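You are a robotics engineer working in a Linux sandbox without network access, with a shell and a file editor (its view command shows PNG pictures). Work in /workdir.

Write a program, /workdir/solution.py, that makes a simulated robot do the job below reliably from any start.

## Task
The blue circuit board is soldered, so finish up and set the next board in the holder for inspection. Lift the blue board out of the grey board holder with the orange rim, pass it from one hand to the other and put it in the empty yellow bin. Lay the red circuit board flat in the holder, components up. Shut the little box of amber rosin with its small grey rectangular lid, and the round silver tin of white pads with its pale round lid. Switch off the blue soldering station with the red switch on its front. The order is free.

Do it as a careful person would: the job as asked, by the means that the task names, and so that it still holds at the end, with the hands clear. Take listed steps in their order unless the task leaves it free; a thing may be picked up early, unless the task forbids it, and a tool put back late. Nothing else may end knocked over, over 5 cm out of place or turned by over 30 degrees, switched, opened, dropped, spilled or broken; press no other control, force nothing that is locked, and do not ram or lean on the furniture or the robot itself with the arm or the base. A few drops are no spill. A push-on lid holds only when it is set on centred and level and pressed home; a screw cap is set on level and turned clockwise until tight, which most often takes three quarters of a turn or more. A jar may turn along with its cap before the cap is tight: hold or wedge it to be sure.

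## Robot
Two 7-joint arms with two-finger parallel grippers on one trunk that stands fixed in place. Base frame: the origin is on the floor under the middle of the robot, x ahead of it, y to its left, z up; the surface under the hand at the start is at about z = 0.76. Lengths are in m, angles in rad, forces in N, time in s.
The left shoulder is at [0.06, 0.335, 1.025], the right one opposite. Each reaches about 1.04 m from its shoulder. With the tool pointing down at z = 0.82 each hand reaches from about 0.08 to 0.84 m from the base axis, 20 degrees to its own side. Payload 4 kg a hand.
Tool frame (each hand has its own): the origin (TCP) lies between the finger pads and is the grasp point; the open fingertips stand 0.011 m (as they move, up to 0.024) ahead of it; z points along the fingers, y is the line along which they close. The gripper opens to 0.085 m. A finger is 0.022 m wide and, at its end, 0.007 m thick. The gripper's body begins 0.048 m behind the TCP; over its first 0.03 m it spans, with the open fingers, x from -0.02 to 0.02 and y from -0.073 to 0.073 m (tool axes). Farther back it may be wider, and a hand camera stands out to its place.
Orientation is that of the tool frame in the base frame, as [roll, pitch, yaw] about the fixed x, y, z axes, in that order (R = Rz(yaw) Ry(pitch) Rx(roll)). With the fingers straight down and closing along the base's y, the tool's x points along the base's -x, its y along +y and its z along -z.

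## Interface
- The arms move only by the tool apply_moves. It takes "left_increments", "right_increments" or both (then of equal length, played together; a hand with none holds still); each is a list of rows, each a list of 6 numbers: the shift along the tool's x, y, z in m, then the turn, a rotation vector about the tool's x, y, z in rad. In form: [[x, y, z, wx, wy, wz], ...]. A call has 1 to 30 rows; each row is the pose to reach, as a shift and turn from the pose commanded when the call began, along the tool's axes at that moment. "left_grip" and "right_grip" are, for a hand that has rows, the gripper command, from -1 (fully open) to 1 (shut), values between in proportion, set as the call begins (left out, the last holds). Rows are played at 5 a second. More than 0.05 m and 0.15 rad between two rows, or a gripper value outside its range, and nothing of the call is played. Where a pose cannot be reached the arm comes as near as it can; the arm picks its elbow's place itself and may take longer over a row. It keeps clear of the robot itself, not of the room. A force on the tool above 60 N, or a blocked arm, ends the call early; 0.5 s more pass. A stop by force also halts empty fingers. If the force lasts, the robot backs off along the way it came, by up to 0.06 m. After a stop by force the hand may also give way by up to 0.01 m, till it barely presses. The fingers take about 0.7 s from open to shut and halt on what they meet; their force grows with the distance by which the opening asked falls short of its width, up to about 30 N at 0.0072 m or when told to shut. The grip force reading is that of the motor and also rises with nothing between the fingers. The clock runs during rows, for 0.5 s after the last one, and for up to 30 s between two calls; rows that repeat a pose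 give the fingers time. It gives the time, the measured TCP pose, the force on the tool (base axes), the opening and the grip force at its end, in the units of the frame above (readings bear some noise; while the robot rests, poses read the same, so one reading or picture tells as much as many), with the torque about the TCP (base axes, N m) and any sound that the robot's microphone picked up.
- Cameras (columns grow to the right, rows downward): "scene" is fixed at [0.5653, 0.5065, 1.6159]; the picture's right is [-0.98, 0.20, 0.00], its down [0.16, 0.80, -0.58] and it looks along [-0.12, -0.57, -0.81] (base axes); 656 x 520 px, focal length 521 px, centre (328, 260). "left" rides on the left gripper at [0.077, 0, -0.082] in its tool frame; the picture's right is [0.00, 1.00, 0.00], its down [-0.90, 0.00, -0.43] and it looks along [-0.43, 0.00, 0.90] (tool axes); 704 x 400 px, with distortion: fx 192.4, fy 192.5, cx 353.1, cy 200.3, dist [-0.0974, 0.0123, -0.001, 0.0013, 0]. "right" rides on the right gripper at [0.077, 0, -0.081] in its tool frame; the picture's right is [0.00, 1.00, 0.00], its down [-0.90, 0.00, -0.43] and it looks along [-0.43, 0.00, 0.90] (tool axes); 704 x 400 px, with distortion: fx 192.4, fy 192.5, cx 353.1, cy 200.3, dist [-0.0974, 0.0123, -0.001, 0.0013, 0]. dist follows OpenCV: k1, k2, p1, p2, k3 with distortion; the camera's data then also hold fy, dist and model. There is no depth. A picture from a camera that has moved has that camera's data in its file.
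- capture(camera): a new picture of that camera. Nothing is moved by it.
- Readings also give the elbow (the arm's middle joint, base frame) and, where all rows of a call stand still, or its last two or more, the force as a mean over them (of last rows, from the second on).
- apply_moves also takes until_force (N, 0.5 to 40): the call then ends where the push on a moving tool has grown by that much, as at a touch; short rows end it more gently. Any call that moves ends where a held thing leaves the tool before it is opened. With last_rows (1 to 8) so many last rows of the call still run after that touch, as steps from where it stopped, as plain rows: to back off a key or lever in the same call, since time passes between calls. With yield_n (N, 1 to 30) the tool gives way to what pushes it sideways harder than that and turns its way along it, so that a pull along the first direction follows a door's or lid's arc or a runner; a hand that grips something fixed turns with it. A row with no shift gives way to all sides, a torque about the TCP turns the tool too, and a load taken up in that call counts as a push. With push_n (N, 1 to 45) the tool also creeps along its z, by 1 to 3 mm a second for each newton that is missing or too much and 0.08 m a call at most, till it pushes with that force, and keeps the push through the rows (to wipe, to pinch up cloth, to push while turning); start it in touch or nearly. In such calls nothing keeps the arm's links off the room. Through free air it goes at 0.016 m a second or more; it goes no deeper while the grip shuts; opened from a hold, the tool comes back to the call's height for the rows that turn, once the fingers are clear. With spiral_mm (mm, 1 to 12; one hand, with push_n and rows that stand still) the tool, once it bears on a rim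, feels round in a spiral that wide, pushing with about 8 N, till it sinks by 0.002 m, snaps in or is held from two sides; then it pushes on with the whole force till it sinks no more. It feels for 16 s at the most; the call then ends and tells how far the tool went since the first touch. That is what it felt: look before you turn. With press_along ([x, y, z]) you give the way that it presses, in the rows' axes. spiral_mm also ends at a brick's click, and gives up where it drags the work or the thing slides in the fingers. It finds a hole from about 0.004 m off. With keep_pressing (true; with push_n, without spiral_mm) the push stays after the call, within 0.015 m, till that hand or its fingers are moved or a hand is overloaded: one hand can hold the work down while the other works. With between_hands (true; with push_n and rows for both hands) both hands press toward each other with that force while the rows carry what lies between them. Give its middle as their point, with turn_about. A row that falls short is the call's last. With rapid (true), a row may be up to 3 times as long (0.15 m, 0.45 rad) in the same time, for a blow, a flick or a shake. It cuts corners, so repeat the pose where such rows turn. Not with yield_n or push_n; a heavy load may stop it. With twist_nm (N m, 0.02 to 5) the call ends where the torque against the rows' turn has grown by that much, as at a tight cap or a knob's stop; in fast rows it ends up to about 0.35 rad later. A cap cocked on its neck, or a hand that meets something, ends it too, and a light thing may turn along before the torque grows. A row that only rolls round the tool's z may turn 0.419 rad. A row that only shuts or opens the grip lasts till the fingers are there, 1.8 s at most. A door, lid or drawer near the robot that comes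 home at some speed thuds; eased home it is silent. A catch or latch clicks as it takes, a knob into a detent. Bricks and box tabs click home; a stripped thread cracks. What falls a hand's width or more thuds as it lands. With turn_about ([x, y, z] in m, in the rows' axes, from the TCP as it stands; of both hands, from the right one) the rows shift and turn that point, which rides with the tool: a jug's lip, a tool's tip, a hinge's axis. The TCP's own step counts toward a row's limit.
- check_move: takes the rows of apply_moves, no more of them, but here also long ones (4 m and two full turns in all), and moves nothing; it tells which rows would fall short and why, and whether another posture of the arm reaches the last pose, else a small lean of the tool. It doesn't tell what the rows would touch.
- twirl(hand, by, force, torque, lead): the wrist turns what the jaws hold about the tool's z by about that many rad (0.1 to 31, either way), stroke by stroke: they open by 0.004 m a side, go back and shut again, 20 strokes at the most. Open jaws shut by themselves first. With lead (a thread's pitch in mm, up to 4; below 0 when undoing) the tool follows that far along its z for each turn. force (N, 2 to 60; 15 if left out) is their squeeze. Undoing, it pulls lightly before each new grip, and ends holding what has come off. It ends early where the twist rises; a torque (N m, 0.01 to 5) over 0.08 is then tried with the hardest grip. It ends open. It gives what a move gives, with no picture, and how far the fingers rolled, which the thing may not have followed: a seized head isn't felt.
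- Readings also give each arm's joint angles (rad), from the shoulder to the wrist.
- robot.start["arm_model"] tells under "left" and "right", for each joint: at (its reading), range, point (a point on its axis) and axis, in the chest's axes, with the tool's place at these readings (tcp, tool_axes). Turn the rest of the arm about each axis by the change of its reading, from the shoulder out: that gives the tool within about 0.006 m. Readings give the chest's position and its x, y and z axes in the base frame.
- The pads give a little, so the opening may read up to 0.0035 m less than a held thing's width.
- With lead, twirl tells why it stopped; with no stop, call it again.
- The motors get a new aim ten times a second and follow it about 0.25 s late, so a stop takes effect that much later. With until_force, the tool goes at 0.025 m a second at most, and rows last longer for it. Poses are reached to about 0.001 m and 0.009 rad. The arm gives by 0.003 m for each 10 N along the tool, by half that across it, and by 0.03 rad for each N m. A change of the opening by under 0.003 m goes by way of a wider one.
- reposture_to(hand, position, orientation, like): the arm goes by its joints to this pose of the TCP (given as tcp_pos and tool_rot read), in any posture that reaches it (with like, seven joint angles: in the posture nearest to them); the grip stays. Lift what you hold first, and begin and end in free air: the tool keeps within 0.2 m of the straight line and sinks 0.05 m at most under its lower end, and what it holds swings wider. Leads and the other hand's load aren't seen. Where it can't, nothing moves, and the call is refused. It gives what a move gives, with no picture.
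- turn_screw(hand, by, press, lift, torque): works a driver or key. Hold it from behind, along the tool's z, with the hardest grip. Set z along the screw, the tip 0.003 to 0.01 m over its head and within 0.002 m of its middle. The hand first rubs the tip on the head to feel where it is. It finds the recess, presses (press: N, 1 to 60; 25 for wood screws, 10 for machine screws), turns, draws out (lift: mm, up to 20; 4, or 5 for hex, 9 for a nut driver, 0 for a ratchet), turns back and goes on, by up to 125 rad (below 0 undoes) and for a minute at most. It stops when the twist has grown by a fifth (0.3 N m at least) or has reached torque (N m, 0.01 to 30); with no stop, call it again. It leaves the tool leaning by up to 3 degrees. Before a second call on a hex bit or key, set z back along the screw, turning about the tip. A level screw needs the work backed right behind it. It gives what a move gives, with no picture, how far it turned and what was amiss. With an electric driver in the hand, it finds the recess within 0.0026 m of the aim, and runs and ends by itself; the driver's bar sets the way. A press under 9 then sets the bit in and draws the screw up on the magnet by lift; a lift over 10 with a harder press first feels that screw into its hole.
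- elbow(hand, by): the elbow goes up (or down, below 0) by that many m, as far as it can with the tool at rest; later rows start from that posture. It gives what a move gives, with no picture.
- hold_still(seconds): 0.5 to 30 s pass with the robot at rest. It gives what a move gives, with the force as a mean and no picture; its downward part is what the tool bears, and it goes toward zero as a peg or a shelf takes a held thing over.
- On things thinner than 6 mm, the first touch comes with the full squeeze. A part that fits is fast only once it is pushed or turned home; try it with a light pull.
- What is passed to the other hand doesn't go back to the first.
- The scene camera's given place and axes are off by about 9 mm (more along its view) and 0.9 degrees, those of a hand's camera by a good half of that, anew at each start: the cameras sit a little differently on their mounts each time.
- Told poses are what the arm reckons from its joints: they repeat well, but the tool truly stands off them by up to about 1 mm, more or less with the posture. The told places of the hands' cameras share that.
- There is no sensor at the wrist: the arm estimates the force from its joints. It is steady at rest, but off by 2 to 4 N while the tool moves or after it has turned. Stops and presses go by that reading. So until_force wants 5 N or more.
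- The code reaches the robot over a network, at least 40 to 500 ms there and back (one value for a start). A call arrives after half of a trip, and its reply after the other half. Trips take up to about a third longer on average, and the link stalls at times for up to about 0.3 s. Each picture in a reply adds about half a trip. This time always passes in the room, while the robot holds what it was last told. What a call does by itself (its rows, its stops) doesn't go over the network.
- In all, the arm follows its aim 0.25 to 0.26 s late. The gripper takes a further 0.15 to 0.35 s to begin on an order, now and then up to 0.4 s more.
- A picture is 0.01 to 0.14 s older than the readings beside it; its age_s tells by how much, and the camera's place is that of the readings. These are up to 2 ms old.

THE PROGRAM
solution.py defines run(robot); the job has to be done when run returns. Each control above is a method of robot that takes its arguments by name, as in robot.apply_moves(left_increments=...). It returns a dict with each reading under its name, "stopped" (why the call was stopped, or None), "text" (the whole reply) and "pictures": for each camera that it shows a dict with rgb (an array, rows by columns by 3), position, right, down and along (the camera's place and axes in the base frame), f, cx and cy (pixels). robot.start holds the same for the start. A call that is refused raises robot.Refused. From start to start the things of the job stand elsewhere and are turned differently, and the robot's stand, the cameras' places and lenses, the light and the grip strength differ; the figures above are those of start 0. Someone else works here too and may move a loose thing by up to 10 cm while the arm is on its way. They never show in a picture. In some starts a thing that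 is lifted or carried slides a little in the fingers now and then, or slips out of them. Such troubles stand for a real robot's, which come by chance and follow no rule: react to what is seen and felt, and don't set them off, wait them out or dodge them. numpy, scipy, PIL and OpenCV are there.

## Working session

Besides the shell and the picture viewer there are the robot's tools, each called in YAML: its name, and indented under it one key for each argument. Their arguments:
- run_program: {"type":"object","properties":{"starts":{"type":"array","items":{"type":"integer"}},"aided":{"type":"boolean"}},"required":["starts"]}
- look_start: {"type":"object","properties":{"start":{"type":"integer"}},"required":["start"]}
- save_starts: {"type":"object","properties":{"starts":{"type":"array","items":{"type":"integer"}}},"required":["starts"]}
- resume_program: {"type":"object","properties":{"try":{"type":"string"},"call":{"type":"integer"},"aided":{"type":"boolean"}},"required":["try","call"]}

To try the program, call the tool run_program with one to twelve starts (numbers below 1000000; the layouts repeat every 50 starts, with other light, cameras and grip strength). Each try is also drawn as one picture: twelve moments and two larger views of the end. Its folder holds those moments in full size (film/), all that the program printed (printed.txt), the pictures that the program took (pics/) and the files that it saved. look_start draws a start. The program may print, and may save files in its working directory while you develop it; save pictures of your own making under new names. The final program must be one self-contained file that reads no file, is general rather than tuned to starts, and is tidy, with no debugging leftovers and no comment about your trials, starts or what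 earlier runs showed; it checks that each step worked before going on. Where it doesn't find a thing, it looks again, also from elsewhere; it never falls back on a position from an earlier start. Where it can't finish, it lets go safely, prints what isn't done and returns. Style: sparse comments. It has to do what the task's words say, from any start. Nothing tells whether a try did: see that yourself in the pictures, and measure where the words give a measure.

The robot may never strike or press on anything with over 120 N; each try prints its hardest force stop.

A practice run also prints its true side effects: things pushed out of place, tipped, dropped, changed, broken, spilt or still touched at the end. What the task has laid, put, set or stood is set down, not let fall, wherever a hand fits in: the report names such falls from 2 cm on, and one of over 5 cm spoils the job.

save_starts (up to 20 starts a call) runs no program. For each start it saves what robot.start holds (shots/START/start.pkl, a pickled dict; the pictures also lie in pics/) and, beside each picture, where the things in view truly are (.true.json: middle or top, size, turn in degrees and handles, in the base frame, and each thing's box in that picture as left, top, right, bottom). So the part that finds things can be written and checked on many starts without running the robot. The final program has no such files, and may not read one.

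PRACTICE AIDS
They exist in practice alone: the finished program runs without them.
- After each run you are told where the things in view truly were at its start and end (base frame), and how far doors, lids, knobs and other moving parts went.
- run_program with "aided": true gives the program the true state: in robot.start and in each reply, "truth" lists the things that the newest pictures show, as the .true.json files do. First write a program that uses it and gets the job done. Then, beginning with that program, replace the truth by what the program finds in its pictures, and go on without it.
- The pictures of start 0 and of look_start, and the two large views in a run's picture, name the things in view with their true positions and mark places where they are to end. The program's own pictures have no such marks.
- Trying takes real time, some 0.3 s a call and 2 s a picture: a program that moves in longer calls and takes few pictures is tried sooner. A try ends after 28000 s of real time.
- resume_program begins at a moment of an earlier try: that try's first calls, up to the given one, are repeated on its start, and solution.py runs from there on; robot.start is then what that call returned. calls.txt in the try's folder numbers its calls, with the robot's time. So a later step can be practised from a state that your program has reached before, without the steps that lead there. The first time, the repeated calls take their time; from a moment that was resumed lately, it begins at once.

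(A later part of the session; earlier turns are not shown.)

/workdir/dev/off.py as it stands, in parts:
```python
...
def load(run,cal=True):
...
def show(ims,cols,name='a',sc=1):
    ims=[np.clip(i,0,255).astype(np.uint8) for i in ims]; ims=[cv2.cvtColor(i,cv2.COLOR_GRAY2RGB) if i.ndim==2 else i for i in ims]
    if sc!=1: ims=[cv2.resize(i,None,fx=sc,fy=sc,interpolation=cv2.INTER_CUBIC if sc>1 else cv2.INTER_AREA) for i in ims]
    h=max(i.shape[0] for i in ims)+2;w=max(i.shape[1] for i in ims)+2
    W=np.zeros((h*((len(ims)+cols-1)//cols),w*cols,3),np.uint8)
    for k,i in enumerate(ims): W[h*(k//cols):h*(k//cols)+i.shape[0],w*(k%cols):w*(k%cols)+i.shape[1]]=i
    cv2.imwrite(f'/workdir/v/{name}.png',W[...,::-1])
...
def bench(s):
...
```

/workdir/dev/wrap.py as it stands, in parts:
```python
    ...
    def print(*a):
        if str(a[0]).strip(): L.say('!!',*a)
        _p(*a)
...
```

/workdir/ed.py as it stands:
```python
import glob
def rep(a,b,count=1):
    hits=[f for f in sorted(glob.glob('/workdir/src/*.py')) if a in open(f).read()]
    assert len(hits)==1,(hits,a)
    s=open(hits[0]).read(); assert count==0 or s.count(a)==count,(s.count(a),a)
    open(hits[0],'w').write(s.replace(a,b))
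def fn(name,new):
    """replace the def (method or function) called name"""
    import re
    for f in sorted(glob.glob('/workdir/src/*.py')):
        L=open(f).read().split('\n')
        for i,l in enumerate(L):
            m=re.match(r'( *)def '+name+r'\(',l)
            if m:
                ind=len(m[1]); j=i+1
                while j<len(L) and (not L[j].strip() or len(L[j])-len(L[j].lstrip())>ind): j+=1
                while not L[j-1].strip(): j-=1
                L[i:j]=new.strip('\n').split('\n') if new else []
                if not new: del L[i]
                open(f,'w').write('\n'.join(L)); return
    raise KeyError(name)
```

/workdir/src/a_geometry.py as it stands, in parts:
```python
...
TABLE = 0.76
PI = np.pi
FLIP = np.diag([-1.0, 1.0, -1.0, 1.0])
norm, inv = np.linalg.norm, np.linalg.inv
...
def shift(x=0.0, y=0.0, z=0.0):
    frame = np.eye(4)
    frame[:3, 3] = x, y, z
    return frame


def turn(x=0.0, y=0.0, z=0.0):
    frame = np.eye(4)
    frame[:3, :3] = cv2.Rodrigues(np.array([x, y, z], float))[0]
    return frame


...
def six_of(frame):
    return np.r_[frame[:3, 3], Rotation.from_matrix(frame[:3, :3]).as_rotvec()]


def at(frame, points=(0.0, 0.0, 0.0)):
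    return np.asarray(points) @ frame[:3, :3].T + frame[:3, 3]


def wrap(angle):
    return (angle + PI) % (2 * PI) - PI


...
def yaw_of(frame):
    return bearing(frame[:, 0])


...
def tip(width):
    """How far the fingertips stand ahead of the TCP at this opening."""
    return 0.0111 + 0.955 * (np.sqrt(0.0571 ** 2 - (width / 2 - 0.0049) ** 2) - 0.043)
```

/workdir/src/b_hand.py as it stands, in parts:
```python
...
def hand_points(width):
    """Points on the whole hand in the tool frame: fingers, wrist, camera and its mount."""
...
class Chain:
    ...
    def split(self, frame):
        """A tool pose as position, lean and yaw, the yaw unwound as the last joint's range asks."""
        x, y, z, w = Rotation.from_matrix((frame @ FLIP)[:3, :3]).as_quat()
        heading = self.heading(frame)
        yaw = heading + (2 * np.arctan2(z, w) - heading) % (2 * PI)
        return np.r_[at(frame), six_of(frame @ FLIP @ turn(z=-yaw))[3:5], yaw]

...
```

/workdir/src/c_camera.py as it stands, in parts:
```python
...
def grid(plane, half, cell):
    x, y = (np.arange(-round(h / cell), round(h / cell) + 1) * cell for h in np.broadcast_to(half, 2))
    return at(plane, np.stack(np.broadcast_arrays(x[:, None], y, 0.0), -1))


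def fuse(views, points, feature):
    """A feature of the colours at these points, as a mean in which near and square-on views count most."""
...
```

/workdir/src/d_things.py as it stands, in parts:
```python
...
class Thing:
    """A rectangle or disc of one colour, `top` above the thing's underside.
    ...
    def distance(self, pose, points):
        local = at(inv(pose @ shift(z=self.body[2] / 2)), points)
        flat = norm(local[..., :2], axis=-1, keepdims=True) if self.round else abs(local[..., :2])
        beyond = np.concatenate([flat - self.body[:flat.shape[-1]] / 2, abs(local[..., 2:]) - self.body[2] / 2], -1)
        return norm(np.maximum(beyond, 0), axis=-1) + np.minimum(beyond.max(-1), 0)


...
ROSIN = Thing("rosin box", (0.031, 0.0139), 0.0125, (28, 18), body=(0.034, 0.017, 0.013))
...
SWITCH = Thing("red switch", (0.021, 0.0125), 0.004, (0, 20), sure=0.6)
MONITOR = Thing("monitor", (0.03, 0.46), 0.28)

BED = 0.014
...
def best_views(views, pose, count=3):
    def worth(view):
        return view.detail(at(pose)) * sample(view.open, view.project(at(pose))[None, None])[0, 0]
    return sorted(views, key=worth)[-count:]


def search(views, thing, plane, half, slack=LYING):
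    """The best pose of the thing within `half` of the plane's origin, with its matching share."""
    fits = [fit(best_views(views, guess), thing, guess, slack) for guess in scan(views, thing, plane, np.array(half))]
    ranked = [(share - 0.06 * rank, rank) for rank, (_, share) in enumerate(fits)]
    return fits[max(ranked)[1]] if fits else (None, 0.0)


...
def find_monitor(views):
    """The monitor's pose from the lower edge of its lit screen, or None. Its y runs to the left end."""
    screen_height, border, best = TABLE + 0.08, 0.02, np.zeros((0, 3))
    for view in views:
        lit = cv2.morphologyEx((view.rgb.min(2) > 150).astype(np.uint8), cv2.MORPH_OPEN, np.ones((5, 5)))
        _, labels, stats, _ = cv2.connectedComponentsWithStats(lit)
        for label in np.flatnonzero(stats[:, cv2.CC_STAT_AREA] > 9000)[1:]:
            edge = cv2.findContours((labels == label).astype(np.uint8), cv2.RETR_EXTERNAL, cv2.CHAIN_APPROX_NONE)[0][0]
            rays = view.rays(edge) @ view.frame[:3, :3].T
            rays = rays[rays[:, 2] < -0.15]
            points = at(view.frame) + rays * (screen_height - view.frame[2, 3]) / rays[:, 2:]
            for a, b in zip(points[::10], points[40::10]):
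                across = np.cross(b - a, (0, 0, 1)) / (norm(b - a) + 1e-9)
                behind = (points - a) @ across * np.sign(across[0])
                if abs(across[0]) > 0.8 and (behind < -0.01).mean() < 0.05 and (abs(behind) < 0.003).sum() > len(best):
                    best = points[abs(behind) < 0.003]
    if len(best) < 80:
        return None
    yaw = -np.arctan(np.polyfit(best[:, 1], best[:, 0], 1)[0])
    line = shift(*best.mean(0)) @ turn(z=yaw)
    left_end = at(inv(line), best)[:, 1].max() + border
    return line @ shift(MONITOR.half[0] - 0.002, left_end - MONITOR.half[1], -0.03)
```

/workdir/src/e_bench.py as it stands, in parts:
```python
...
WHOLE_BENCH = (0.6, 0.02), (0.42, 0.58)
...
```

```bash
cd /workdir && cat > dev/t7.py <<'E'
exec(open('/workdir/dev/off.py').read())
P=hand_points(0.03)
for s in (17,24,26,27,31,36,5,12,38,30,9,21,20,25,32):
    J=bench(s); M=J.o@shift(.804,-.169,TABLE)@turn(z=-.08); b=at(J.places[ROSIN])
    ok={}
    for h in J.hands:
        o=[]
        for head in np.radians(np.arange(-180,180,5)):
            for lean in np.arange(0,1.25,.1):
                for roll in np.arange(0,2*PI,PI/6):
                    f=shift(*b)@shift(z=.004)@turn(z=head)@turn(y=-lean)@turn(z=roll+PI)@FLIP@shift(z=-tip(.03))
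                    w=at(f,(0,0,-.31)); r=norm(w-h.chain.shoulder)
                    if r>.734: break
                    p=at(f,P); p[:,2]+=TABLE+.001-p[:,2].min()
                    c=MONITOR.distance(J.places[MONITOR],p).min()
                    if c>.003: o.append((round(np.degrees(head)),round(lean,1),round(np.degrees(roll)),round(r,3),round(c,3)))
        ok[h.side]=(len(o),sorted(o,key=lambda x:x[1])[:1])
    print(s,at(J.o).round(2)[:2],b.round(3)[:2],at(inv(M),b).round(3)[:2],ok)
E
python3 dev/t7.py | sed 's/np.float64//g'
```

```text
17 [0.   0.05] [ 0.805 -0.155] [ 0.004 -0.036] {'left': (143, [(-5, (0.6), 180, (0.733), (0.004))]), 'right': (149, [(-5, (0.6), 180, (0.591), (0.004))])}
24 [-0.05  0.05] [ 0.767 -0.121] [ 0.013 -0.001] {'left': (364, [(-80, (0.6), 150, (0.73), (0.003))]), 'right': (229, [(-60, (0.6), 180, (0.719), (0.006))])}
26 [0. 0.] [ 0.814 -0.239] [ 0.016 -0.069] {'left': (14, [(-20, (1.0), 0, (0.689), (0.004))]), 'right': (27, [(-5, (0.8), 180, (0.53), (0.005))])}
27 [0.  0.1] [ 0.795 -0.069] [-0.009 -0.001] {'left': (1042, [(-10, (0.4), 120, (0.721), (0.003))]), 'right': (725, [(-10, (0.4), 120, (0.673), (0.003))])}
31 [0. 0.] [ 0.777 -0.205] [-0.024 -0.038] {'left': (1106, [(-60, (0.6), 210, (0.728), (0.009))]), 'right': (1734, [(-35, (0.4), 210, (0.647), (0.003))])}
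36 [0.   0.05] [ 0.781 -0.121] [-0.023 -0.004] {'left': (1767, [(-50, (0.4), 60, (0.733), (0.009))]), 'right': (1757, [(-55, (0.3), 60, (0.729), (0.005))])}
5 [0.05 0.05] [ 0.922 -0.188] [ 0.073 -0.063] {'left': (0, []), 'right': (0, [])}
12 [-0.05  0.05] [ 0.814 -0.181] [ 0.065 -0.057] {'left': (0, []), 'right': (0, [])}
38 [0.  0.1] [ 0.873 -0.096] [ 0.071 -0.021] {'left': (44, [(-60, (0.8), 270, (0.726), (0.003))]), 'right': (0, [])}
30 [0.05 0.05] [ 0.95  -0.241] [ 0.105 -0.114] {'left': (0, []), 'right': (0, [])}
9 [-0.05  0.05] [ 0.847 -0.298] [ 0.107 -0.171] {'left': (0, []), 'right': (0, [])}
21 [-0.05  0.05] [ 0.84  -0.307] [ 0.101 -0.181] {'left': (0, []), 'right': (0, [])}
20 [0.   0.05] [ 0.698 -0.018] [-0.114  0.092] {'left': (5868, [(-180, (0.0), 0, (0.725), (0.09))]), 'right': (5847, [(-180, (0.0), 0, (0.715), (0.09))])}
25 [-0.05  0.  ] [ 0.646 -0.11 ] [-0.112  0.05 ] {'left': (4572, [(-110, (0.1), 0, (0.732), (0.054))]), 'right': (7289, [(-180, (0.0), 0, (0.633), (0.061))])}
32 [0.05 0.1 ] [ 0.662 -0.241] [-0.178 -0.187] {'left': (2304, [(-75, (0.4), 0, (0.729), (0.116))]), 'right': (8424, [(-180, (0.0), 0, (0.61), (0.119))])}
```

```bash
cd /workdir && grep "^{'name" runs/017_start21/log.txt runs/017_start30/log.txt -h | sort | cut -c1-200 | awk -F"'" '!s[$4]++'; cat > dev/t6.py <<'E'
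exec(open('/workdir/dev/off.py').read())
V=load('runs/017_start21')
J=bench(21)
g=lambda im:255*(np.clip(np.nan_to_num(im),0,255)/255)**.6
def top(vs,c,half,cell,z=0.005):
    P=grid(J.o@shift(*c,TABLE+z),half,cell)
    return np.dstack([fuse(vs,P,lambda r:r[...,k]) for k in range(3)])[::-1,::-1]
S=V[:16]
a=top(best_views(S,J.o@shift(.68,.06,.76),1),(.683,.06),(.04,.09),.00025,.008)
b=top(best_views(S,J.o@shift(.52,.0,.76),1),(.524,.008),(.04,.09),.00025,.004)
sc=pickle.load(open('shots/21/start.pkl','rb'))['pictures']['scene']['rgb']
show([g(a),g(b),g(V[21].rgb[::-1,::-1]),g(sc)],2,'a')
E
python3 dev/t6.py
```

```text
{'name': 'alcohol pad tin', 'centre': [0.265, -0.023, 0.771], 'size': [0.06, 0.06, 0.023], 'yaw': 54.0, 'tilt': 0, 'foot_top_z': [0.76, 0.783]}
{'name': 'alcohol tin lid', 'centre': [0.27, 0.12, 0.761], 'size': [0.063, 0.063, 0.003], 'yaw': -90.0, 'tilt': 0, 'foot_top_z': [0.76, 0.763]}
{'name': 'ashtray collar', 'centre': [0.67, -0.311, 0.847], 'size': [0.083, 0.083, 0.013], 'yaw': -102.0, 'tilt': 0, 'foot_top_z': [0.84, 0.854]}
{'name': 'battery lock slider', 'centre': [0.259, -0.181, 0.791], 'moves': 'slides', 'axis': [-0.1, -0.99, 0.0], 'now': 0.0, 'shut_open': [0.0, 0.003]}
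{'name': 'blue memory bundle', 'centre': [0.506, -0.589, 0.785], 'size': [0.134, 0.032, 0.019], 'yaw': -114.0, 'tilt': 0, 'foot_top_z': [0.776, 0.795]}
{'name': 'blue power board', 'centre': [0.53, 0.12, 0.779], 'size': [0.076, 0.046, 0.011], 'yaw': -90.0, 'tilt': 0, 'foot_top_z': [0.774, 0.785]}
{'name': 'board holder bed', 'top': [0.53, 0.12, 0.774], 'size': [0.08, 0.05], 'yaw': -90.0}
{'name': 'board holder', 'centre': [0.53, 0.12, 0.77], 'size': [0.11, 0.08, 0.02], 'yaw': -90.0, 'tilt': 0, 'foot_top_z': [0.76, 0.78]}
{'name': 'brass wool', 'centre': [0.64, 0.363, 0.779], 'moves': 'slides', 'axis': [0.0, 0.0, -1.0], 'now': -0.0, 'shut_open': [0.0, 0.011]}
{'name': 'caddy screw', 'centre': [0.455, -0.189, 0.79], 'moves': 'turns', 'axis': [0.0, 0.0, 1.0], 'pivot': [0.455, -0.189, 0.791], 'now': 0.0, 'shut_open': [0.0, 720.0]}
{'name': 'card reader', 'centre': [0.476, -0.14, 0.764], 'size': [0.038, 0.014, 0.008], 'yaw': 77.0, 'tilt': 0, 'foot_top_z': [0.76, 0.768]}
{'name': 'computer mouse', 'centre': [0.499, -0.478, 0.774], 'size': [0.095, 0.058, 0.028], 'yaw': -102.0, 'tilt': 0, 'foot_top_z': [0.76, 0.788]}
{'name': 'cross screwdriver', 'centre': [0.633, 0.11, 0.768], 'size': [0.144, 0.018, 0.016], 'yaw': 82.0, 'tilt': 0, 'foot_top_z': [0.76, 0.776]}
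{'name': 'cup ashtray', 'centre': [0.67, -0.311, 0.805], 'size': [0.075, 0.073, 0.07], 'yaw': -102.0, 'tilt': 0, 'foot_top_z': [0.77, 0.84]}
{'name': 'cut data cable', 'centre': [0.628, -0.445, 0.763], 'corners': [[0.617, -0.547, 0.762], [0.616, -0.335, 0.763], [0.616, -0.335, 0.763], [0.617, -0.547, 0.762]], 'top_z': 0.767}
{'name': 'data cable plug', 'centre': [0.616, -0.325, 0.763], 'size': [0.02, 0.007, 0.006], 'yaw': 87.0, 'tilt': 0, 'foot_top_z': [0.76, 0.766]}
{'name': 'drive caddy', 'centre': [0.416, -0.244, 0.785], 'size': [0.123, 0.071, 0.011], 'yaw': -96.0, 'tilt': 0, 'foot_top_z': [0.78, 0.791]}
{'name': 'dust brush', 'centre': [0.474, 0.058, 0.765], 'size': [0.137, 0.022, 0.01], 'yaw': 90.0, 'tilt': 0, 'foot_top_z': [0.76, 0.77]}
{'name': 'green memory bundle', 'centre': [0.52, -0.565, 0.77], 'size': [0.134, 0.032, 0.012], 'yaw': -126.0, 'tilt': 0, 'foot_top_z': [0.764, 0.775]}
{'name': 'hard drive', 'centre': [0.526, 0.547, 0.764], 'size': [0.1, 0.07, 0.009], 'yaw': 11.0, 'tilt': 0, 'foot_top_z': [0.76, 0.769]}
{'name': 'heat sink', 'centre': [0.79, 0.05, 0.776], 'size': [0.07, 0.07, 0.032], 'yaw': -80.0, 'tilt': 0, 'foot_top_z': [0.76, 0.792]}
{'name': 'iron cord', 'centre': [0.57, 0.245, 0.771], 'corners': [[0.695, 0.208, 0.788], [0.506, 0.284, 0.771], [0.494, 0.243, 0.762], [0.695, 0.208, 0.788]], 'top_z': 0.803}
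{'name': 'iron heat dial', 'centre': [0.683, 0.174, 0.8], 'handles': [[0.68, 0.174, 0.8]], 'moves': 'turns', 'axis': [1.0, 0.0, 0.0], 'pivot': [0.695, 0.174, 0.8], 'now': -120.0, 'shut_open': [-120.0,
{'name': 'iron stand', 'centre': [0.65, 0.29, 0.786], 'size': [0.064, 0.15, 0.052], 'yaw': -90.0, 'tilt': 0, 'foot_top_z': [0.76, 0.812]}
{'name': 'laptop fan wheel', 'centre': [0.299, -0.204, 0.785], 'moves': 'turns', 'axis': [0.0, 0.0, 1.0], 'pivot': [0.299, -0.204, 0.784], 'now': 0.0, 'shut_open': [0.0, 360.0]}
{'name': 'laptop lid', 'centre': [0.334, -0.334, 0.764], 'handles': [[0.45, -0.346, 0.765]], 'moves': 'turns', 'axis': [0.1, 0.99, 0.0], 'pivot': [0.22, -0.322, 0.771], 'now': -0.0, 'shut_open': [0.0,
{'name': 'laptop', 'centre': [0.333, -0.334, 0.78], 'size': [0.376, 0.238, 0.022], 'yaw': -96.0, 'tilt': 0, 'foot_top_z': [0.769, 0.791]}
{'name': 'memory module', 'centre': [0.294, -0.34, 0.782], 'size': [0.068, 0.03, 0.003], 'yaw': -96.0, 'tilt': 0, 'foot_top_z': [0.78, 0.783]}
{'name': 'monitor panel', 'centre': [0.746, -0.343, 0.95], 'handles': [[0.746, -0.343, 1.09]], 'moves': 'turns', 'axis': [0.08, 1.0, 0.0], 'pivot': [0.766, -0.345, 0.93], 'now': -0.0, 'shut_open': [0.
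{'name': 'monitor', 'centre': [0.719, -0.34, 0.855], 'size': [0.214, 0.162, 0.19], 'yaw': -95.0, 'tilt': 0, 'foot_top_z': [0.76, 0.95]}
{'name': 'mouse main button', 'centre': [0.492, -0.449, 0.779], 'moves': 'slides', 'axis': [0.0, 0.0, -1.0], 'now': -0.0, 'shut_open': [0.0, 0.001]}
{'name': 'mouse menu button', 'centre': [0.517, -0.454, 0.779], 'moves': 'slides', 'axis': [0.0, 0.0, -1.0], 'now': -0.0, 'shut_open': [0.0, 0.001]}
{'name': 'mouse wheel', 'centre': [0.504, -0.453, 0.776], 'moves': 'turns', 'axis': [0.98, -0.2, 0.0], 'pivot': [0.504, -0.453, 0.776], 'now': 0.0, 'shut_open': [0.0, 360.0]}
{'name': 'pad enter key', 'centre': [0.382, 0.6, 0.777], 'moves': 'slides', 'axis': [0.0, 0.0, -1.0], 'now': -0.0, 'shut_open': [0.0, 0.003]}
{'name': 'pad full stop key', 'centre': [0.373, 0.619, 0.776], 'moves': 'slides', 'axis': [0.0, 0.0, -1.0], 'now': -0.0, 'shut_open': [0.0, 0.003]}
{'name': 'pad minus key', 'centre': [0.349, 0.6, 0.778], 'moves': 'slides', 'axis': [0.0, 0.0, -1.0], 'now': -0.0, 'shut_open': [0.0, 0.003]}
{'name': 'pad plus key', 'centre': [0.42, 0.6, 0.778], 'moves': 'slides', 'axis': [0.0, 0.0, -1.0], 'now': -0.0, 'shut_open': [0.0, 0.003]}
{'name': 'pad three key', 'centre': [0.392, 0.619, 0.777], 'moves': 'slides', 'axis': [0.0, 0.0, -1.0], 'now': -0.0, 'shut_open': [0.0, 0.003]}
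{'name': 'paste pot lid', 'centre': [0.7, 0.055, 0.78], 'size': [0.047, 0.047, 0.003], 'yaw': -90.0, 'tilt': 0, 'foot_top_z': [0.779, 0.782]}
{'name': 'paste spreader', 'centre': [0.61, 0.18, 0.764], 'size': [0.1, 0.018, 0.008], 'yaw': -82.0, 'tilt': 0, 'foot_top_z': [0.76, 0.768]}
{'name': 'phone battery', 'centre': [0.887, -0.089, 0.775], 'size': [0.061, 0.043, 0.005], 'yaw': -97.0, 'tilt': 37, 'foot_top_z': [0.76, 0.789]}
{'name': 'rechargeable cell', 'centre': [0.528, 0.331, 0.767], 'size': [0.014, 0.05, 0.014], 'yaw': -113.0, 'tilt': 0, 'foot_top_z': [0.76, 0.774]}
{'name': 'rosin box lid', 'centre': [0.54, -0.23, 0.762], 'size': [0.034, 0.017, 0.004], 'yaw': -90.0, 'tilt': 0, 'foot_top_z': [0.76, 0.764]}
{'name': 'rosin box', 'centre': [0.84, -0.307, 0.766], 'size': [0.034, 0.017, 0.013], 'yaw': -26.0, 'tilt': 0, 'foot_top_z': [0.76, 0.773]}
{'name': 'salvaged circuit board', 'centre': [0.399, -0.013, 0.765], 'size': [0.069, 0.052, 0.011], 'yaw': 70.0, 'tilt': 0, 'foot_top_z': [0.76, 0.771]}
{'name': 'screw carton lid', 'centre': [0.649, -0.12, 0.777], 'size': [0.062, 0.048, 0.002], 'yaw': -98.0, 'tilt': 0, 'foot_top_z': [0.776, 0.778]}
{'name': 'small screw carton', 'centre': [0.649, -0.12, 0.768], 'size': [0.06, 0.046, 0.016], 'yaw': -98.0, 'tilt': 0, 'foot_top_z': [0.76, 0.776]}
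{'name': 'solder reel', 'centre': [0.4, 0.513, 0.793], 'size': [0.078, 0.051, 0.066], 'yaw': -90.0, 'tilt': 0, 'foot_top_z': [0.76, 0.826]}
{'name': 'soldering iron', 'centre': [0.656, 0.29, 0.803], 'size': [0.015, 0.178, 0.015], 'yaw': -90.0, 'tilt': 0, 'foot_top_z': [0.796, 0.811]}
{'name': 'soldering station switch', 'centre': [0.693, 0.134, 0.803], 'moves': 'turns', 'axis': [0.0, 1.0, 0.0], 'pivot': [0.696, 0.134, 0.802], 'now': 12.0, 'shut_open': [-12.0, 12.0]}
{'name': 'soldering station', 'centre': [0.76, 0.17, 0.807], 'size': [0.11, 0.13, 0.095], 'yaw': -90.0, 'tilt': 0, 'foot_top_z': [0.76, 0.855]}
{'name': 'solid state drive', 'centre': [0.735, -0.038, 0.763], 'size': [0.1, 0.07, 0.007], 'yaw': -6.0, 'tilt': 0, 'foot_top_z': [0.76, 0.767]}
{'name': 'stubby nut driver', 'centre': [0.9, -0.122, 0.769], 'size': [0.073, 0.018, 0.018], 'yaw': -90.0, 'tilt': 0, 'foot_top_z': [0.76, 0.778]}
{'name': 'stylus', 'centre': [0.592, -0.452, 0.764], 'size': [0.11, 0.009, 0.008], 'yaw': -116.0, 'tilt': 0, 'foot_top_z': [0.76, 0.768]}
{'name': 'thermal paste pot', 'centre': [0.7, 0.055, 0.769], 'size': [0.044, 0.044, 0.019], 'yaw': -90.0, 'tilt': 0, 'foot_top_z': [0.76, 0.779]}
{'name': 'yellow parts bin', 'centre': [0.279, 0.343, 0.79], 'size': [0.125, 0.18, 0.06], 'yaw': 59.0, 'tilt': 0, 'foot_top_z': [0.76, 0.82]}
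```

View /workdir/v/a.png

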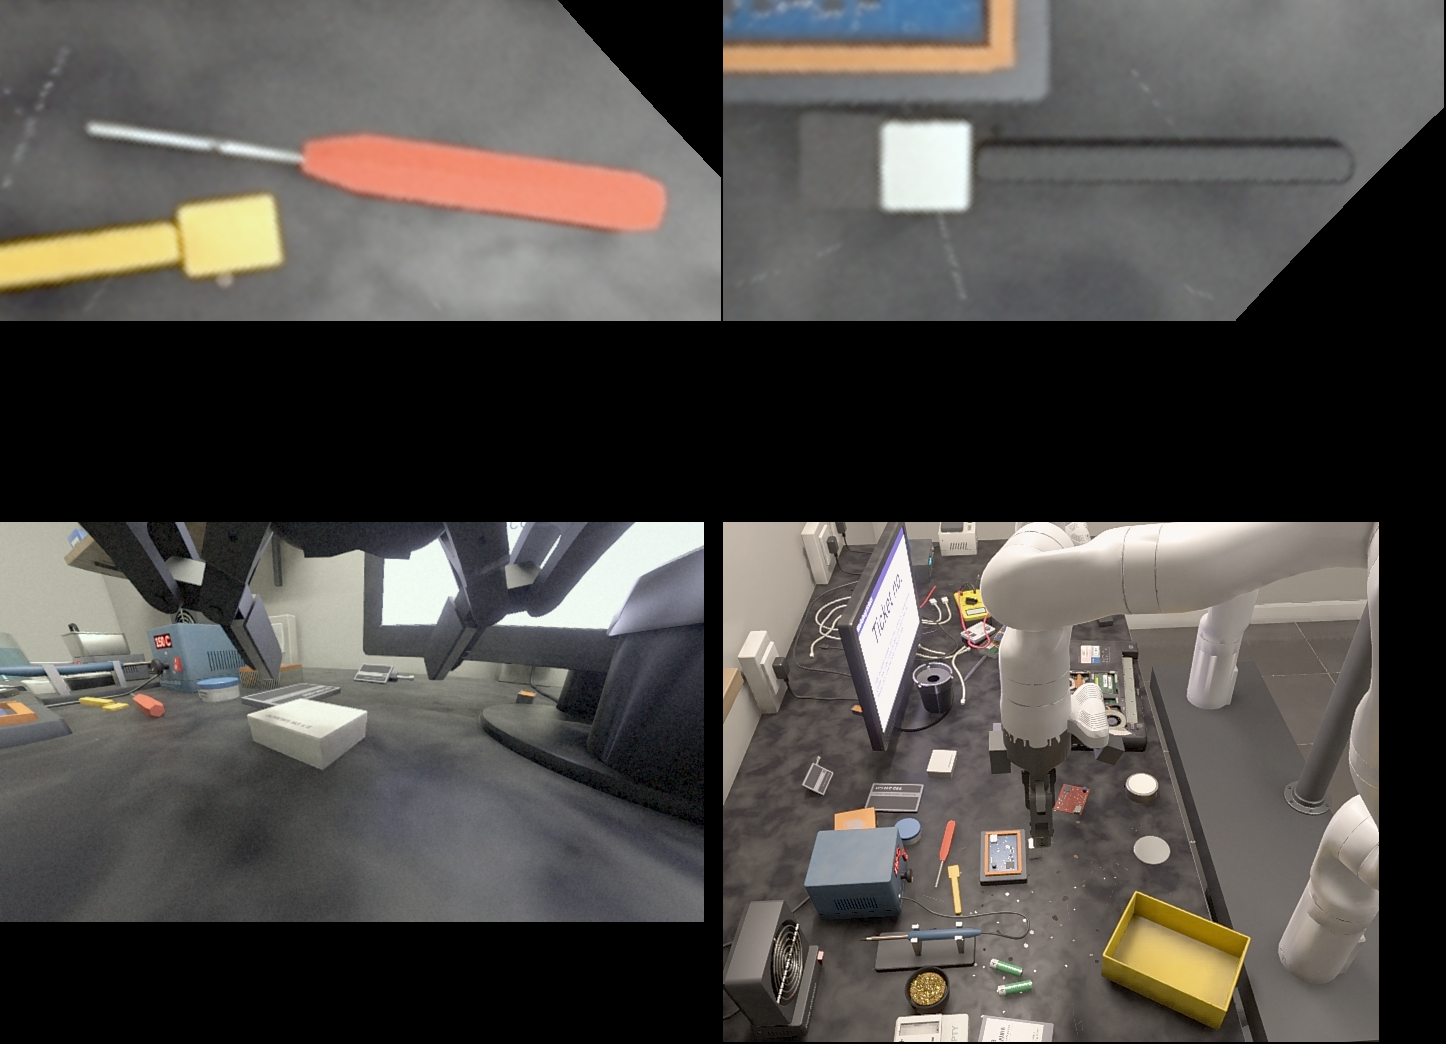

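```bash
cd /workdir && cat > dev/t8.py <<'E'
exec(open('/workdir/dev/off.py').read())
g=lambda im:255*(np.clip(np.nan_to_num(im),0,255)/255)**.6
ims=[]
for r in sorted(glob.glob('runs/01[2-47]*')):
    V=load(r); S=[v for v in V if 'survey' in v.who][:16]; J=bench(int(r.split('start')[1])%50)
    m=find_monitor(S)
    print(r, None if m is None else (six_of(inv(J.places[MONITOR]@shift(-.013,.23))@m@shift(-.013,.23))*1000).round(1))
    P=grid(J.o@shift(.72,-.361,.854),.07,.0006)
    ims.append(g(np.dstack([fuse(S,P,lambda r:r[...,k]) for k in range(3)])[::-1,::-1]))
    v=best_views(S,J.o@shift(.72,-.361,.854),1)
    ims.append(g(np.dstack([fuse(v,P,lambda r:r[...,k]) for k in range(3)])[::-1,::-1]))
show(ims[:12],6,'a')
show([g(S[i].rgb) for i in (2,3,5,6)],2,'b')
E
python3 dev/t8.py
```

```text
runs/012_start1 [  3.  -38.5   0.    0.    0.   -3. ]
runs/012_start19 [ 1.2  0.4  0.   0.   0.  -0.4]
runs/012_start2 [ 2.1  1.4  0.   0.   0.  -5.3]
runs/012_start33 [ 2.   1.4  0.   0.   0.  -2.5]
runs/012_start4 [ -0.8 -35.2   0.    0.    0.   -4.1]
runs/012_start8 [ 2.6  0.2  0.   0.   0.  -2.2]Traceback (most recent call last):
  File "/workdir/dev/t8.py", line 5, in <module>
    V=load(r); S=[v for v in V if 'survey' in v.who][:16]; J=bench(int(r.split('start')[1])%50)
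  File "<string>", line 16, in load
  File "/workdir/src/c_camera.py", line 104, in calibrate
    raise Setback("the camera's mount could not be measured")
Setback: the camera's mount could not be measured
```

View /workdir/v/a.png

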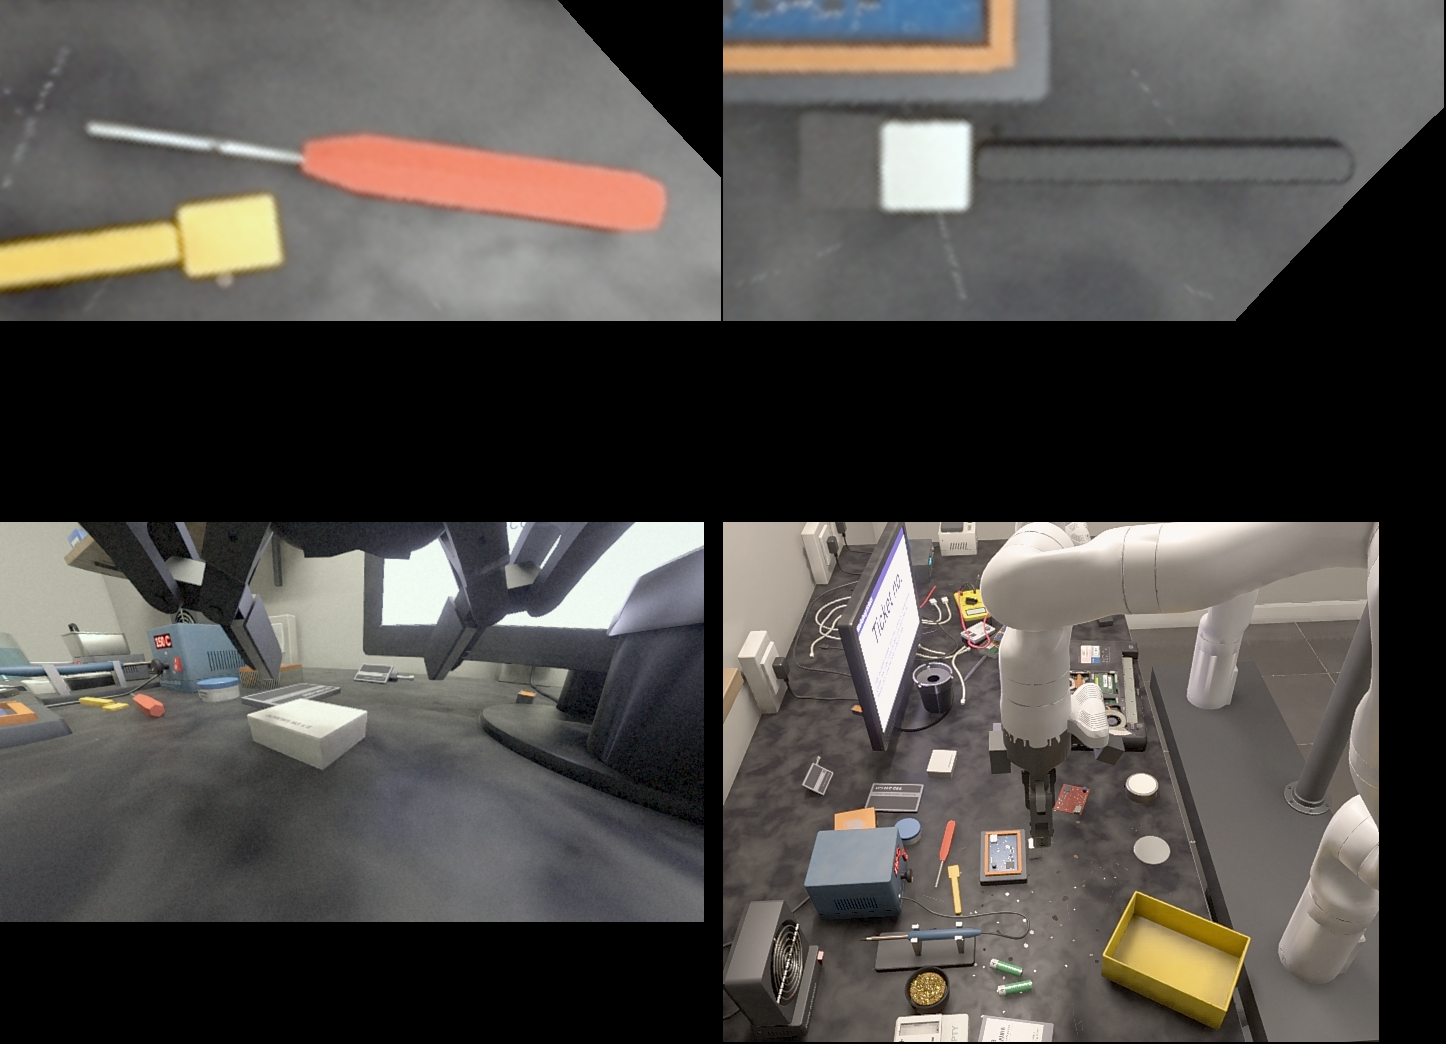

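View /workdir/v/b.png

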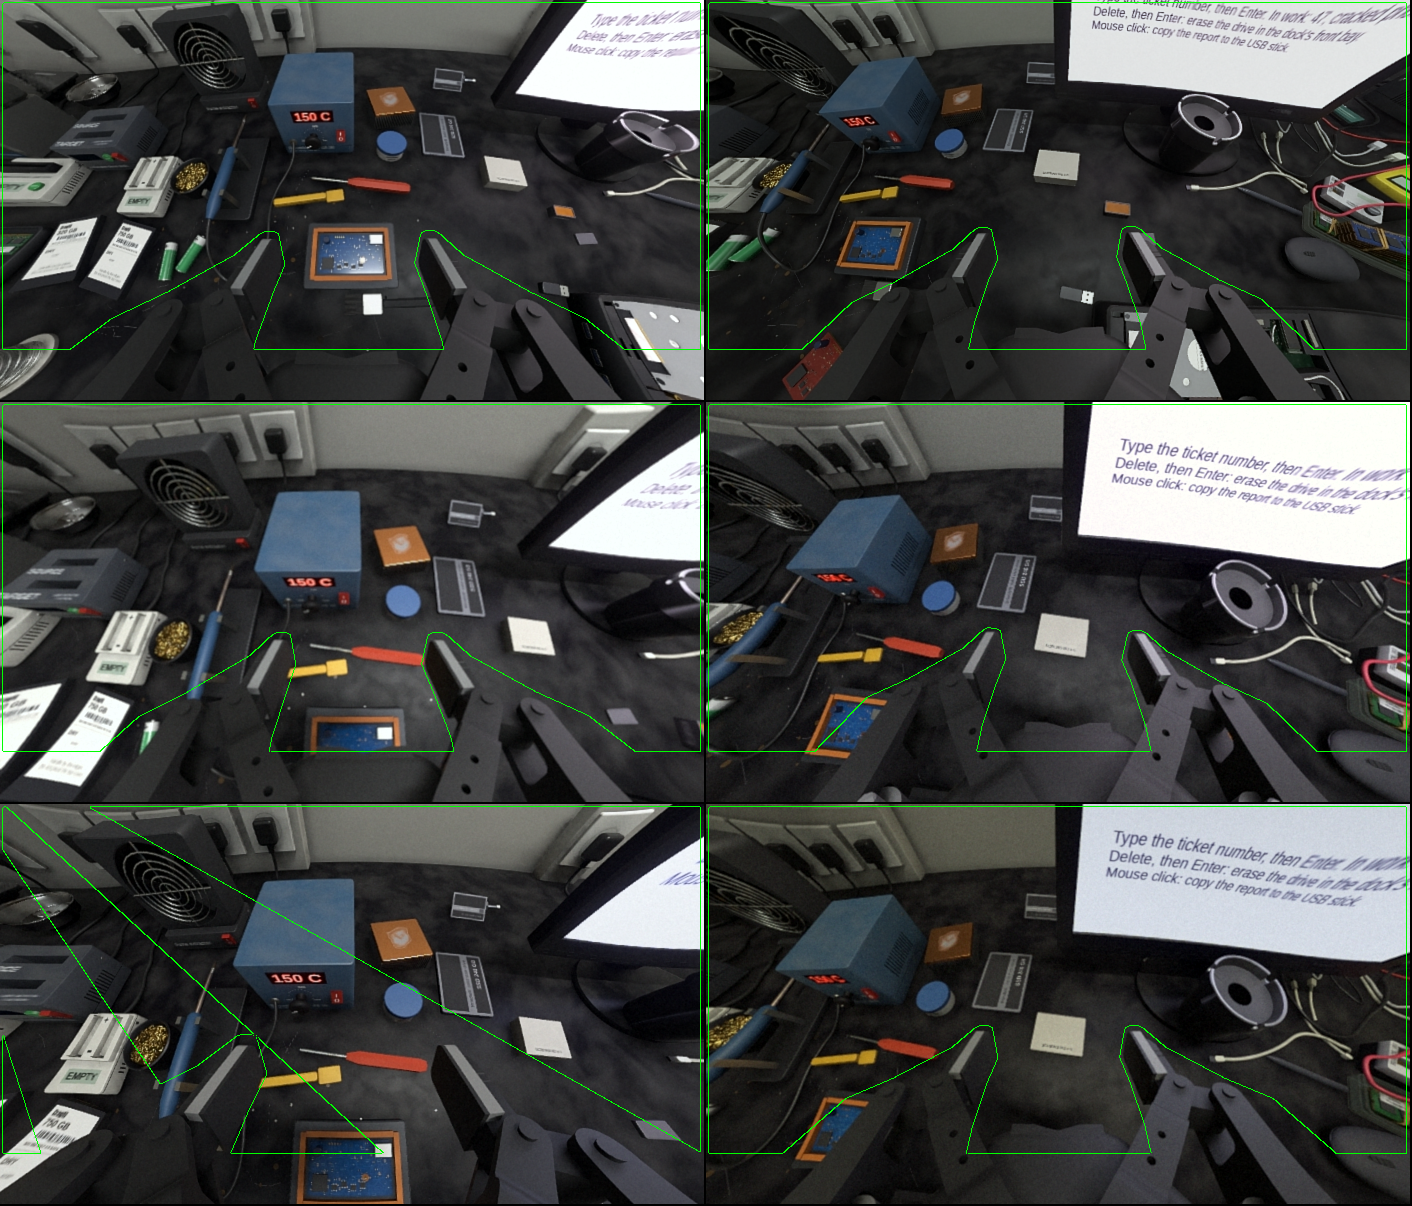

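```bash
cd /workdir && python3 - <<'E'
from ed import *
rep('''    left_end = at(inv(line), best)[:, 1].max() + border
''','''    strip = fuse(views, grid(line @ shift(0, 0.25, 0.008), (0, 0.25), 0.001), lambda rgb: rgb.min(-1))[0]
    left_end = np.argmax(strip < strip[0] / 2) * 0.001 + border
''')
E
sed -i "s/runs\/01\[2-47\]/runs\/01[247]/" dev/t8.py; sed -i 's/^    print(r, /    print(r, round(min(v.open.mean() for v in V),2), /' dev/t8.py; python3 dev/t8.py
```

```text
runs/012_start1 0.72 [ 3.2  2.2  0.   0.   0.  -3. ]
runs/012_start19 0.71 [ 1.2  2.2  0.   0.   0.  -0.4]
runs/012_start2 0.69 [ 2.1  3.5  0.   0.   0.  -5.3]
runs/012_start33 0.71 [ 2.   2.6  0.   0.   0.  -2.5]
runs/012_start4 0.7 [-0.6  5.6  0.   0.   0.  -4.1]
runs/012_start8 0.74 [ 2.6  2.3  0.   0.   0.  -2.2]
runs/014_start1 0.72 [ 4.   1.1  0.   0.   0.  -3.2]
runs/014_start19 0.71 [1.  2.2 0.  0.  0.  0.4]
runs/014_start33 0.71 [2.1 2.6 0.  0.  0.  0.4]
runs/017_start21 0.72 [ 1.9  3.2  0.   0.   0.  -1. ]
runs/017_start30 0.69 [ 0.6  2.   0.   0.   0.  -2.3]
```

View /workdir/v/a.png

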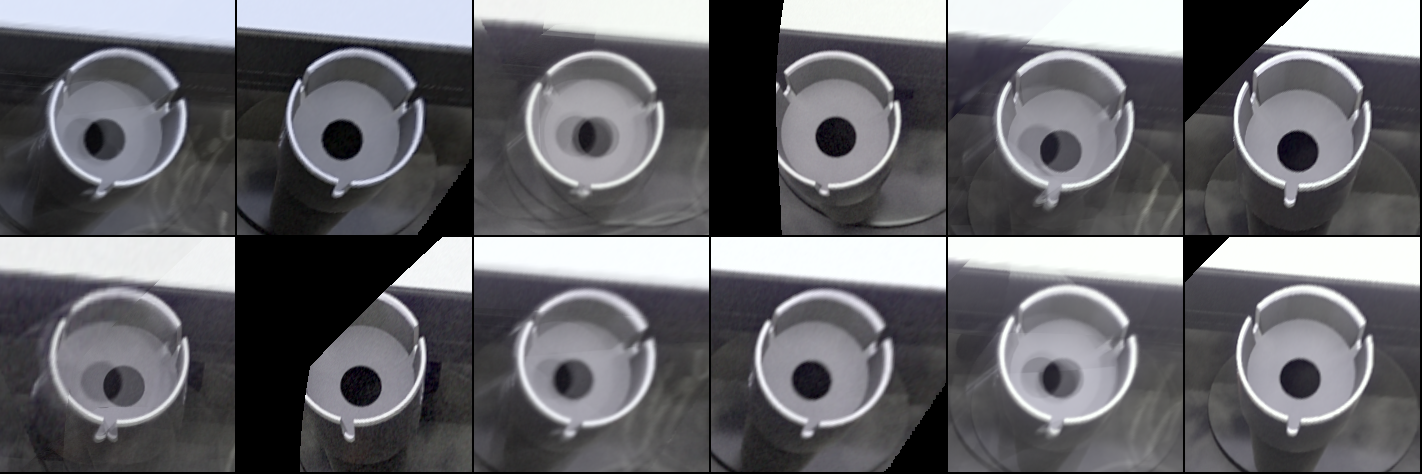

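```bash
cd /workdir && python3 - <<'E'
from ed import *
rep('MONITOR = Thing("monitor", (0.03, 0.46), 0.28)\n','''MONITOR = Thing("monitor", (0.024, 0.452), 0.28)
FOOT = Thing("monitor's foot", 0.162, 0.01)
ASHTRAY = Thing("ashtray", 0.083, 0.094, sure=0.5)
CARTON = Thing("carton", (0.062, 0.048), 0.018, sure=0.6)
DRIVER = Thing("screwdriver", (0.09, 0.016), 0.012, (7, 12), skirt=0.005, sure=0.5)
''')
rep('MONITOR.half[0] - 0.002','MONITOR.half[0] - 0.0035')
E
cat > dev/t8.py <<'E'
exec(open('/workdir/dev/off.py').read())
g=lambda im:255*(np.clip(np.nan_to_num(im),0,255)/255)**.6
ims=[]
for r in sorted(glob.glob('runs/009*')+glob.glob('runs/01[27]*')):
    V=load(r); S=[v for v in V if 'survey' in v.who][:16]; J=bench(int(r.split('start')[1])%50)
    o=[r[5:]]
    for th,T in ((ASHTRAY,shift(.72,-.361)),(CARTON,shift(.699,-.17)@turn(z=np.radians(82))),(DRIVER,shift(.683,.06)@turn(z=np.radians(82))@shift(-.027))):
        p,q=search(S,th,shift(*WHOLE_BENCH[0],TABLE),WHOLE_BENCH[1]); e=inv(J.o@T)@p
        o.append('%s %.2f %.1f %.1f %.1f'%(th.name,q,*at(e)[:2]*1000,np.degrees(wrap(2*yaw_of(e))/2)))
    c=[np.nanmedian(fuse(S,grid(p@shift(z=.012),(.02,.002),.001),lambda r:r[...,k])) for k in range(3)]
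    print(*o,cv2.cvtColor(np.float32([[c]]),cv2.COLOR_RGB2HSV).round(2),sep=' | ')
for s in (21,30):
    V=load(f'runs/017_start{s}'); J=bench(s)
    for name,vs in (('survey',V[:16]),('rear',V[17:19]),('r1',V[17:18]),('r2',V[18:19]),('low',V[21:])):
        p,q=search(vs,ROSIN,J.o@shift(.88,-.3,TABLE),.16)
        print(s,name,q,p is not None and (six_of(inv(J.places[ROSIN])@p)*1000).round(1))
E
python3 dev/t8.py
```

```text
009_start107 | ashtray 0.95 -0.5 0.6 -8.2 | carton 1.00 0.0 0.3 0.1 | screwdriver 0.65 -2.5 0.6 -0.0 | [[[  9.54   0.69 213.72]]]
009_start13 | ashtray 0.84 0.3 0.1 -0.1 | carton 1.00 0.5 -1.6 0.0 | screwdriver 0.69 -3.8 1.1 -0.2 | [[[  9.31   0.68 201.78]]]
009_start170 | ashtray 0.95 0.9 -0.1 -0.2 | carton 1.00 0.9 -1.2 -0.0 | screwdriver 0.65 -3.5 0.4 3.6 | [[[  9.64   0.66 222.13]]]
009_start33 | ashtray 0.97 110.8 860.9 16.5 | carton 1.00 -1.0 0.3 0.1 | screwdriver 0.77 -4.0 1.7 0.8 | [[[  9.42   0.65 200.98]]]
009_start5 | ashtray 0.98 107.5 869.7 -18.0 | carton 1.00 -0.6 -0.5 -0.0 | screwdriver 0.81 -2.9 1.9 0.1 | [[[  9.66   0.63 213.17]]]
009_start52 | ashtray 1.00 110.3 873.1 17.6 | carton 1.00 0.1 -2.0 -0.0 | screwdriver 0.85 -3.3 1.1 -0.2 | [[[  9.35   0.63 203.67]]]
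009_start67 | ashtray 0.92 -0.7 0.1 -3.9 | carton 0.99 0.6 0.7 -0.0 | screwdriver 0.62 -4.0 -0.6 3.5 | [[[  9.33   0.67 186.86]]]
009_start9 | ashtray 0.95 0.3 0.9 -7.5 | carton 1.00 0.6 -0.5 0.0 | screwdriver 0.51 -4.0 1.0 2.9 | [[[  9.34   0.69 189.83]]]
012_start1 | ashtray 0.93 0.1 -0.3 7.8 | carton 1.00 -0.5 -1.1 -0.0 | screwdriver 0.69 -2.2 1.4 0.1 | [[[  9.43   0.67 193.09]]]
012_start19 | ashtray 0.93 -1.4 -2.0 5.1 | carton 0.99 -1.8 0.8 -0.1 | screwdriver 0.58 -4.2 0.0 -0.1 | [[[  9.54   0.67 216.21]]]
012_start2 | ashtray 0.94 -1.5 0.1 -4.3 | carton 1.00 0.2 1.0 -0.1 | screwdriver 0.83 -3.3 1.1 -0.0 | [[[  9.47   0.64 216.83]]]
012_start33 | ashtray 1.00 112.0 861.7 -16.0 | carton 1.00 -1.4 0.5 0.1 | screwdriver 0.77 -4.1 1.7 0.3 | [[[  9.34   0.67 188.6 ]]]
012_start4 | ashtray 0.96 -2.1 2.9 -7.2 | carton 1.00 1.6 1.6 0.0 | screwdriver 0.78 -4.3 1.3 0.0 | [[[  9.71   0.63 237.11]]]
012_start8 | ashtray 0.95 0.1 -1.5 -5.0 | carton 1.00 -1.4 -0.9 0.0 | screwdriver 0.74 -5.1 0.1 0.1 | [[[ 10.73   0.62 221.06]]]
017_start21 | ashtray 0.93 -0.3 0.4 -8.9 | carton 1.00 0.4 -0.1 -0.1 | screwdriver 0.59 -3.4 0.7 -2.5 | [[[  9.76   0.68 219.53]]]
017_start30 | ashtray 1.00 109.6 874.3 -16.9 | carton 1.00 -1.2 0.8 -0.1 | screwdriver 0.81 -4.3 2.2 0.2 | [[[ 10.6    0.63 221.28]]]
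21 survey 0.0 False
21 rear 1.0 [ 2.000e-01 -1.000e-01 -1.000e-01  1.000e-01 -1.000e-01  3.141e+03]
21 r1 1.0 [ 1.0000e-01 -1.0000e-01 -0.0000e+00 -1.0000e-01  0.0000e+00 -3.1413e+03]
21 r2 1.0 [ 1.0000e-01  0.0000e+00 -0.0000e+00 -0.0000e+00  1.0000e-01 -3.1405e+03]
21 low 0.9921875 [-6.0000e-01  3.0000e-01  0.0000e+00  1.0000e-01 -0.0000e+00  3.1133e+03]
30 survey 0.0 False
30 rear 1.0 [-2.2 -0.1 -0.   0.  -0.  -1.2]
30 r1 1.0 [-2.3 -0.1 -0.   0.  -0.   1.4]
30 r2 1.0 [-2.1 -0.1 -0.   0.  -0.  -1.7]
30 low 0.5 [ -3.4   4.5   0.1  -0.1  -0.1 -54.9]
```

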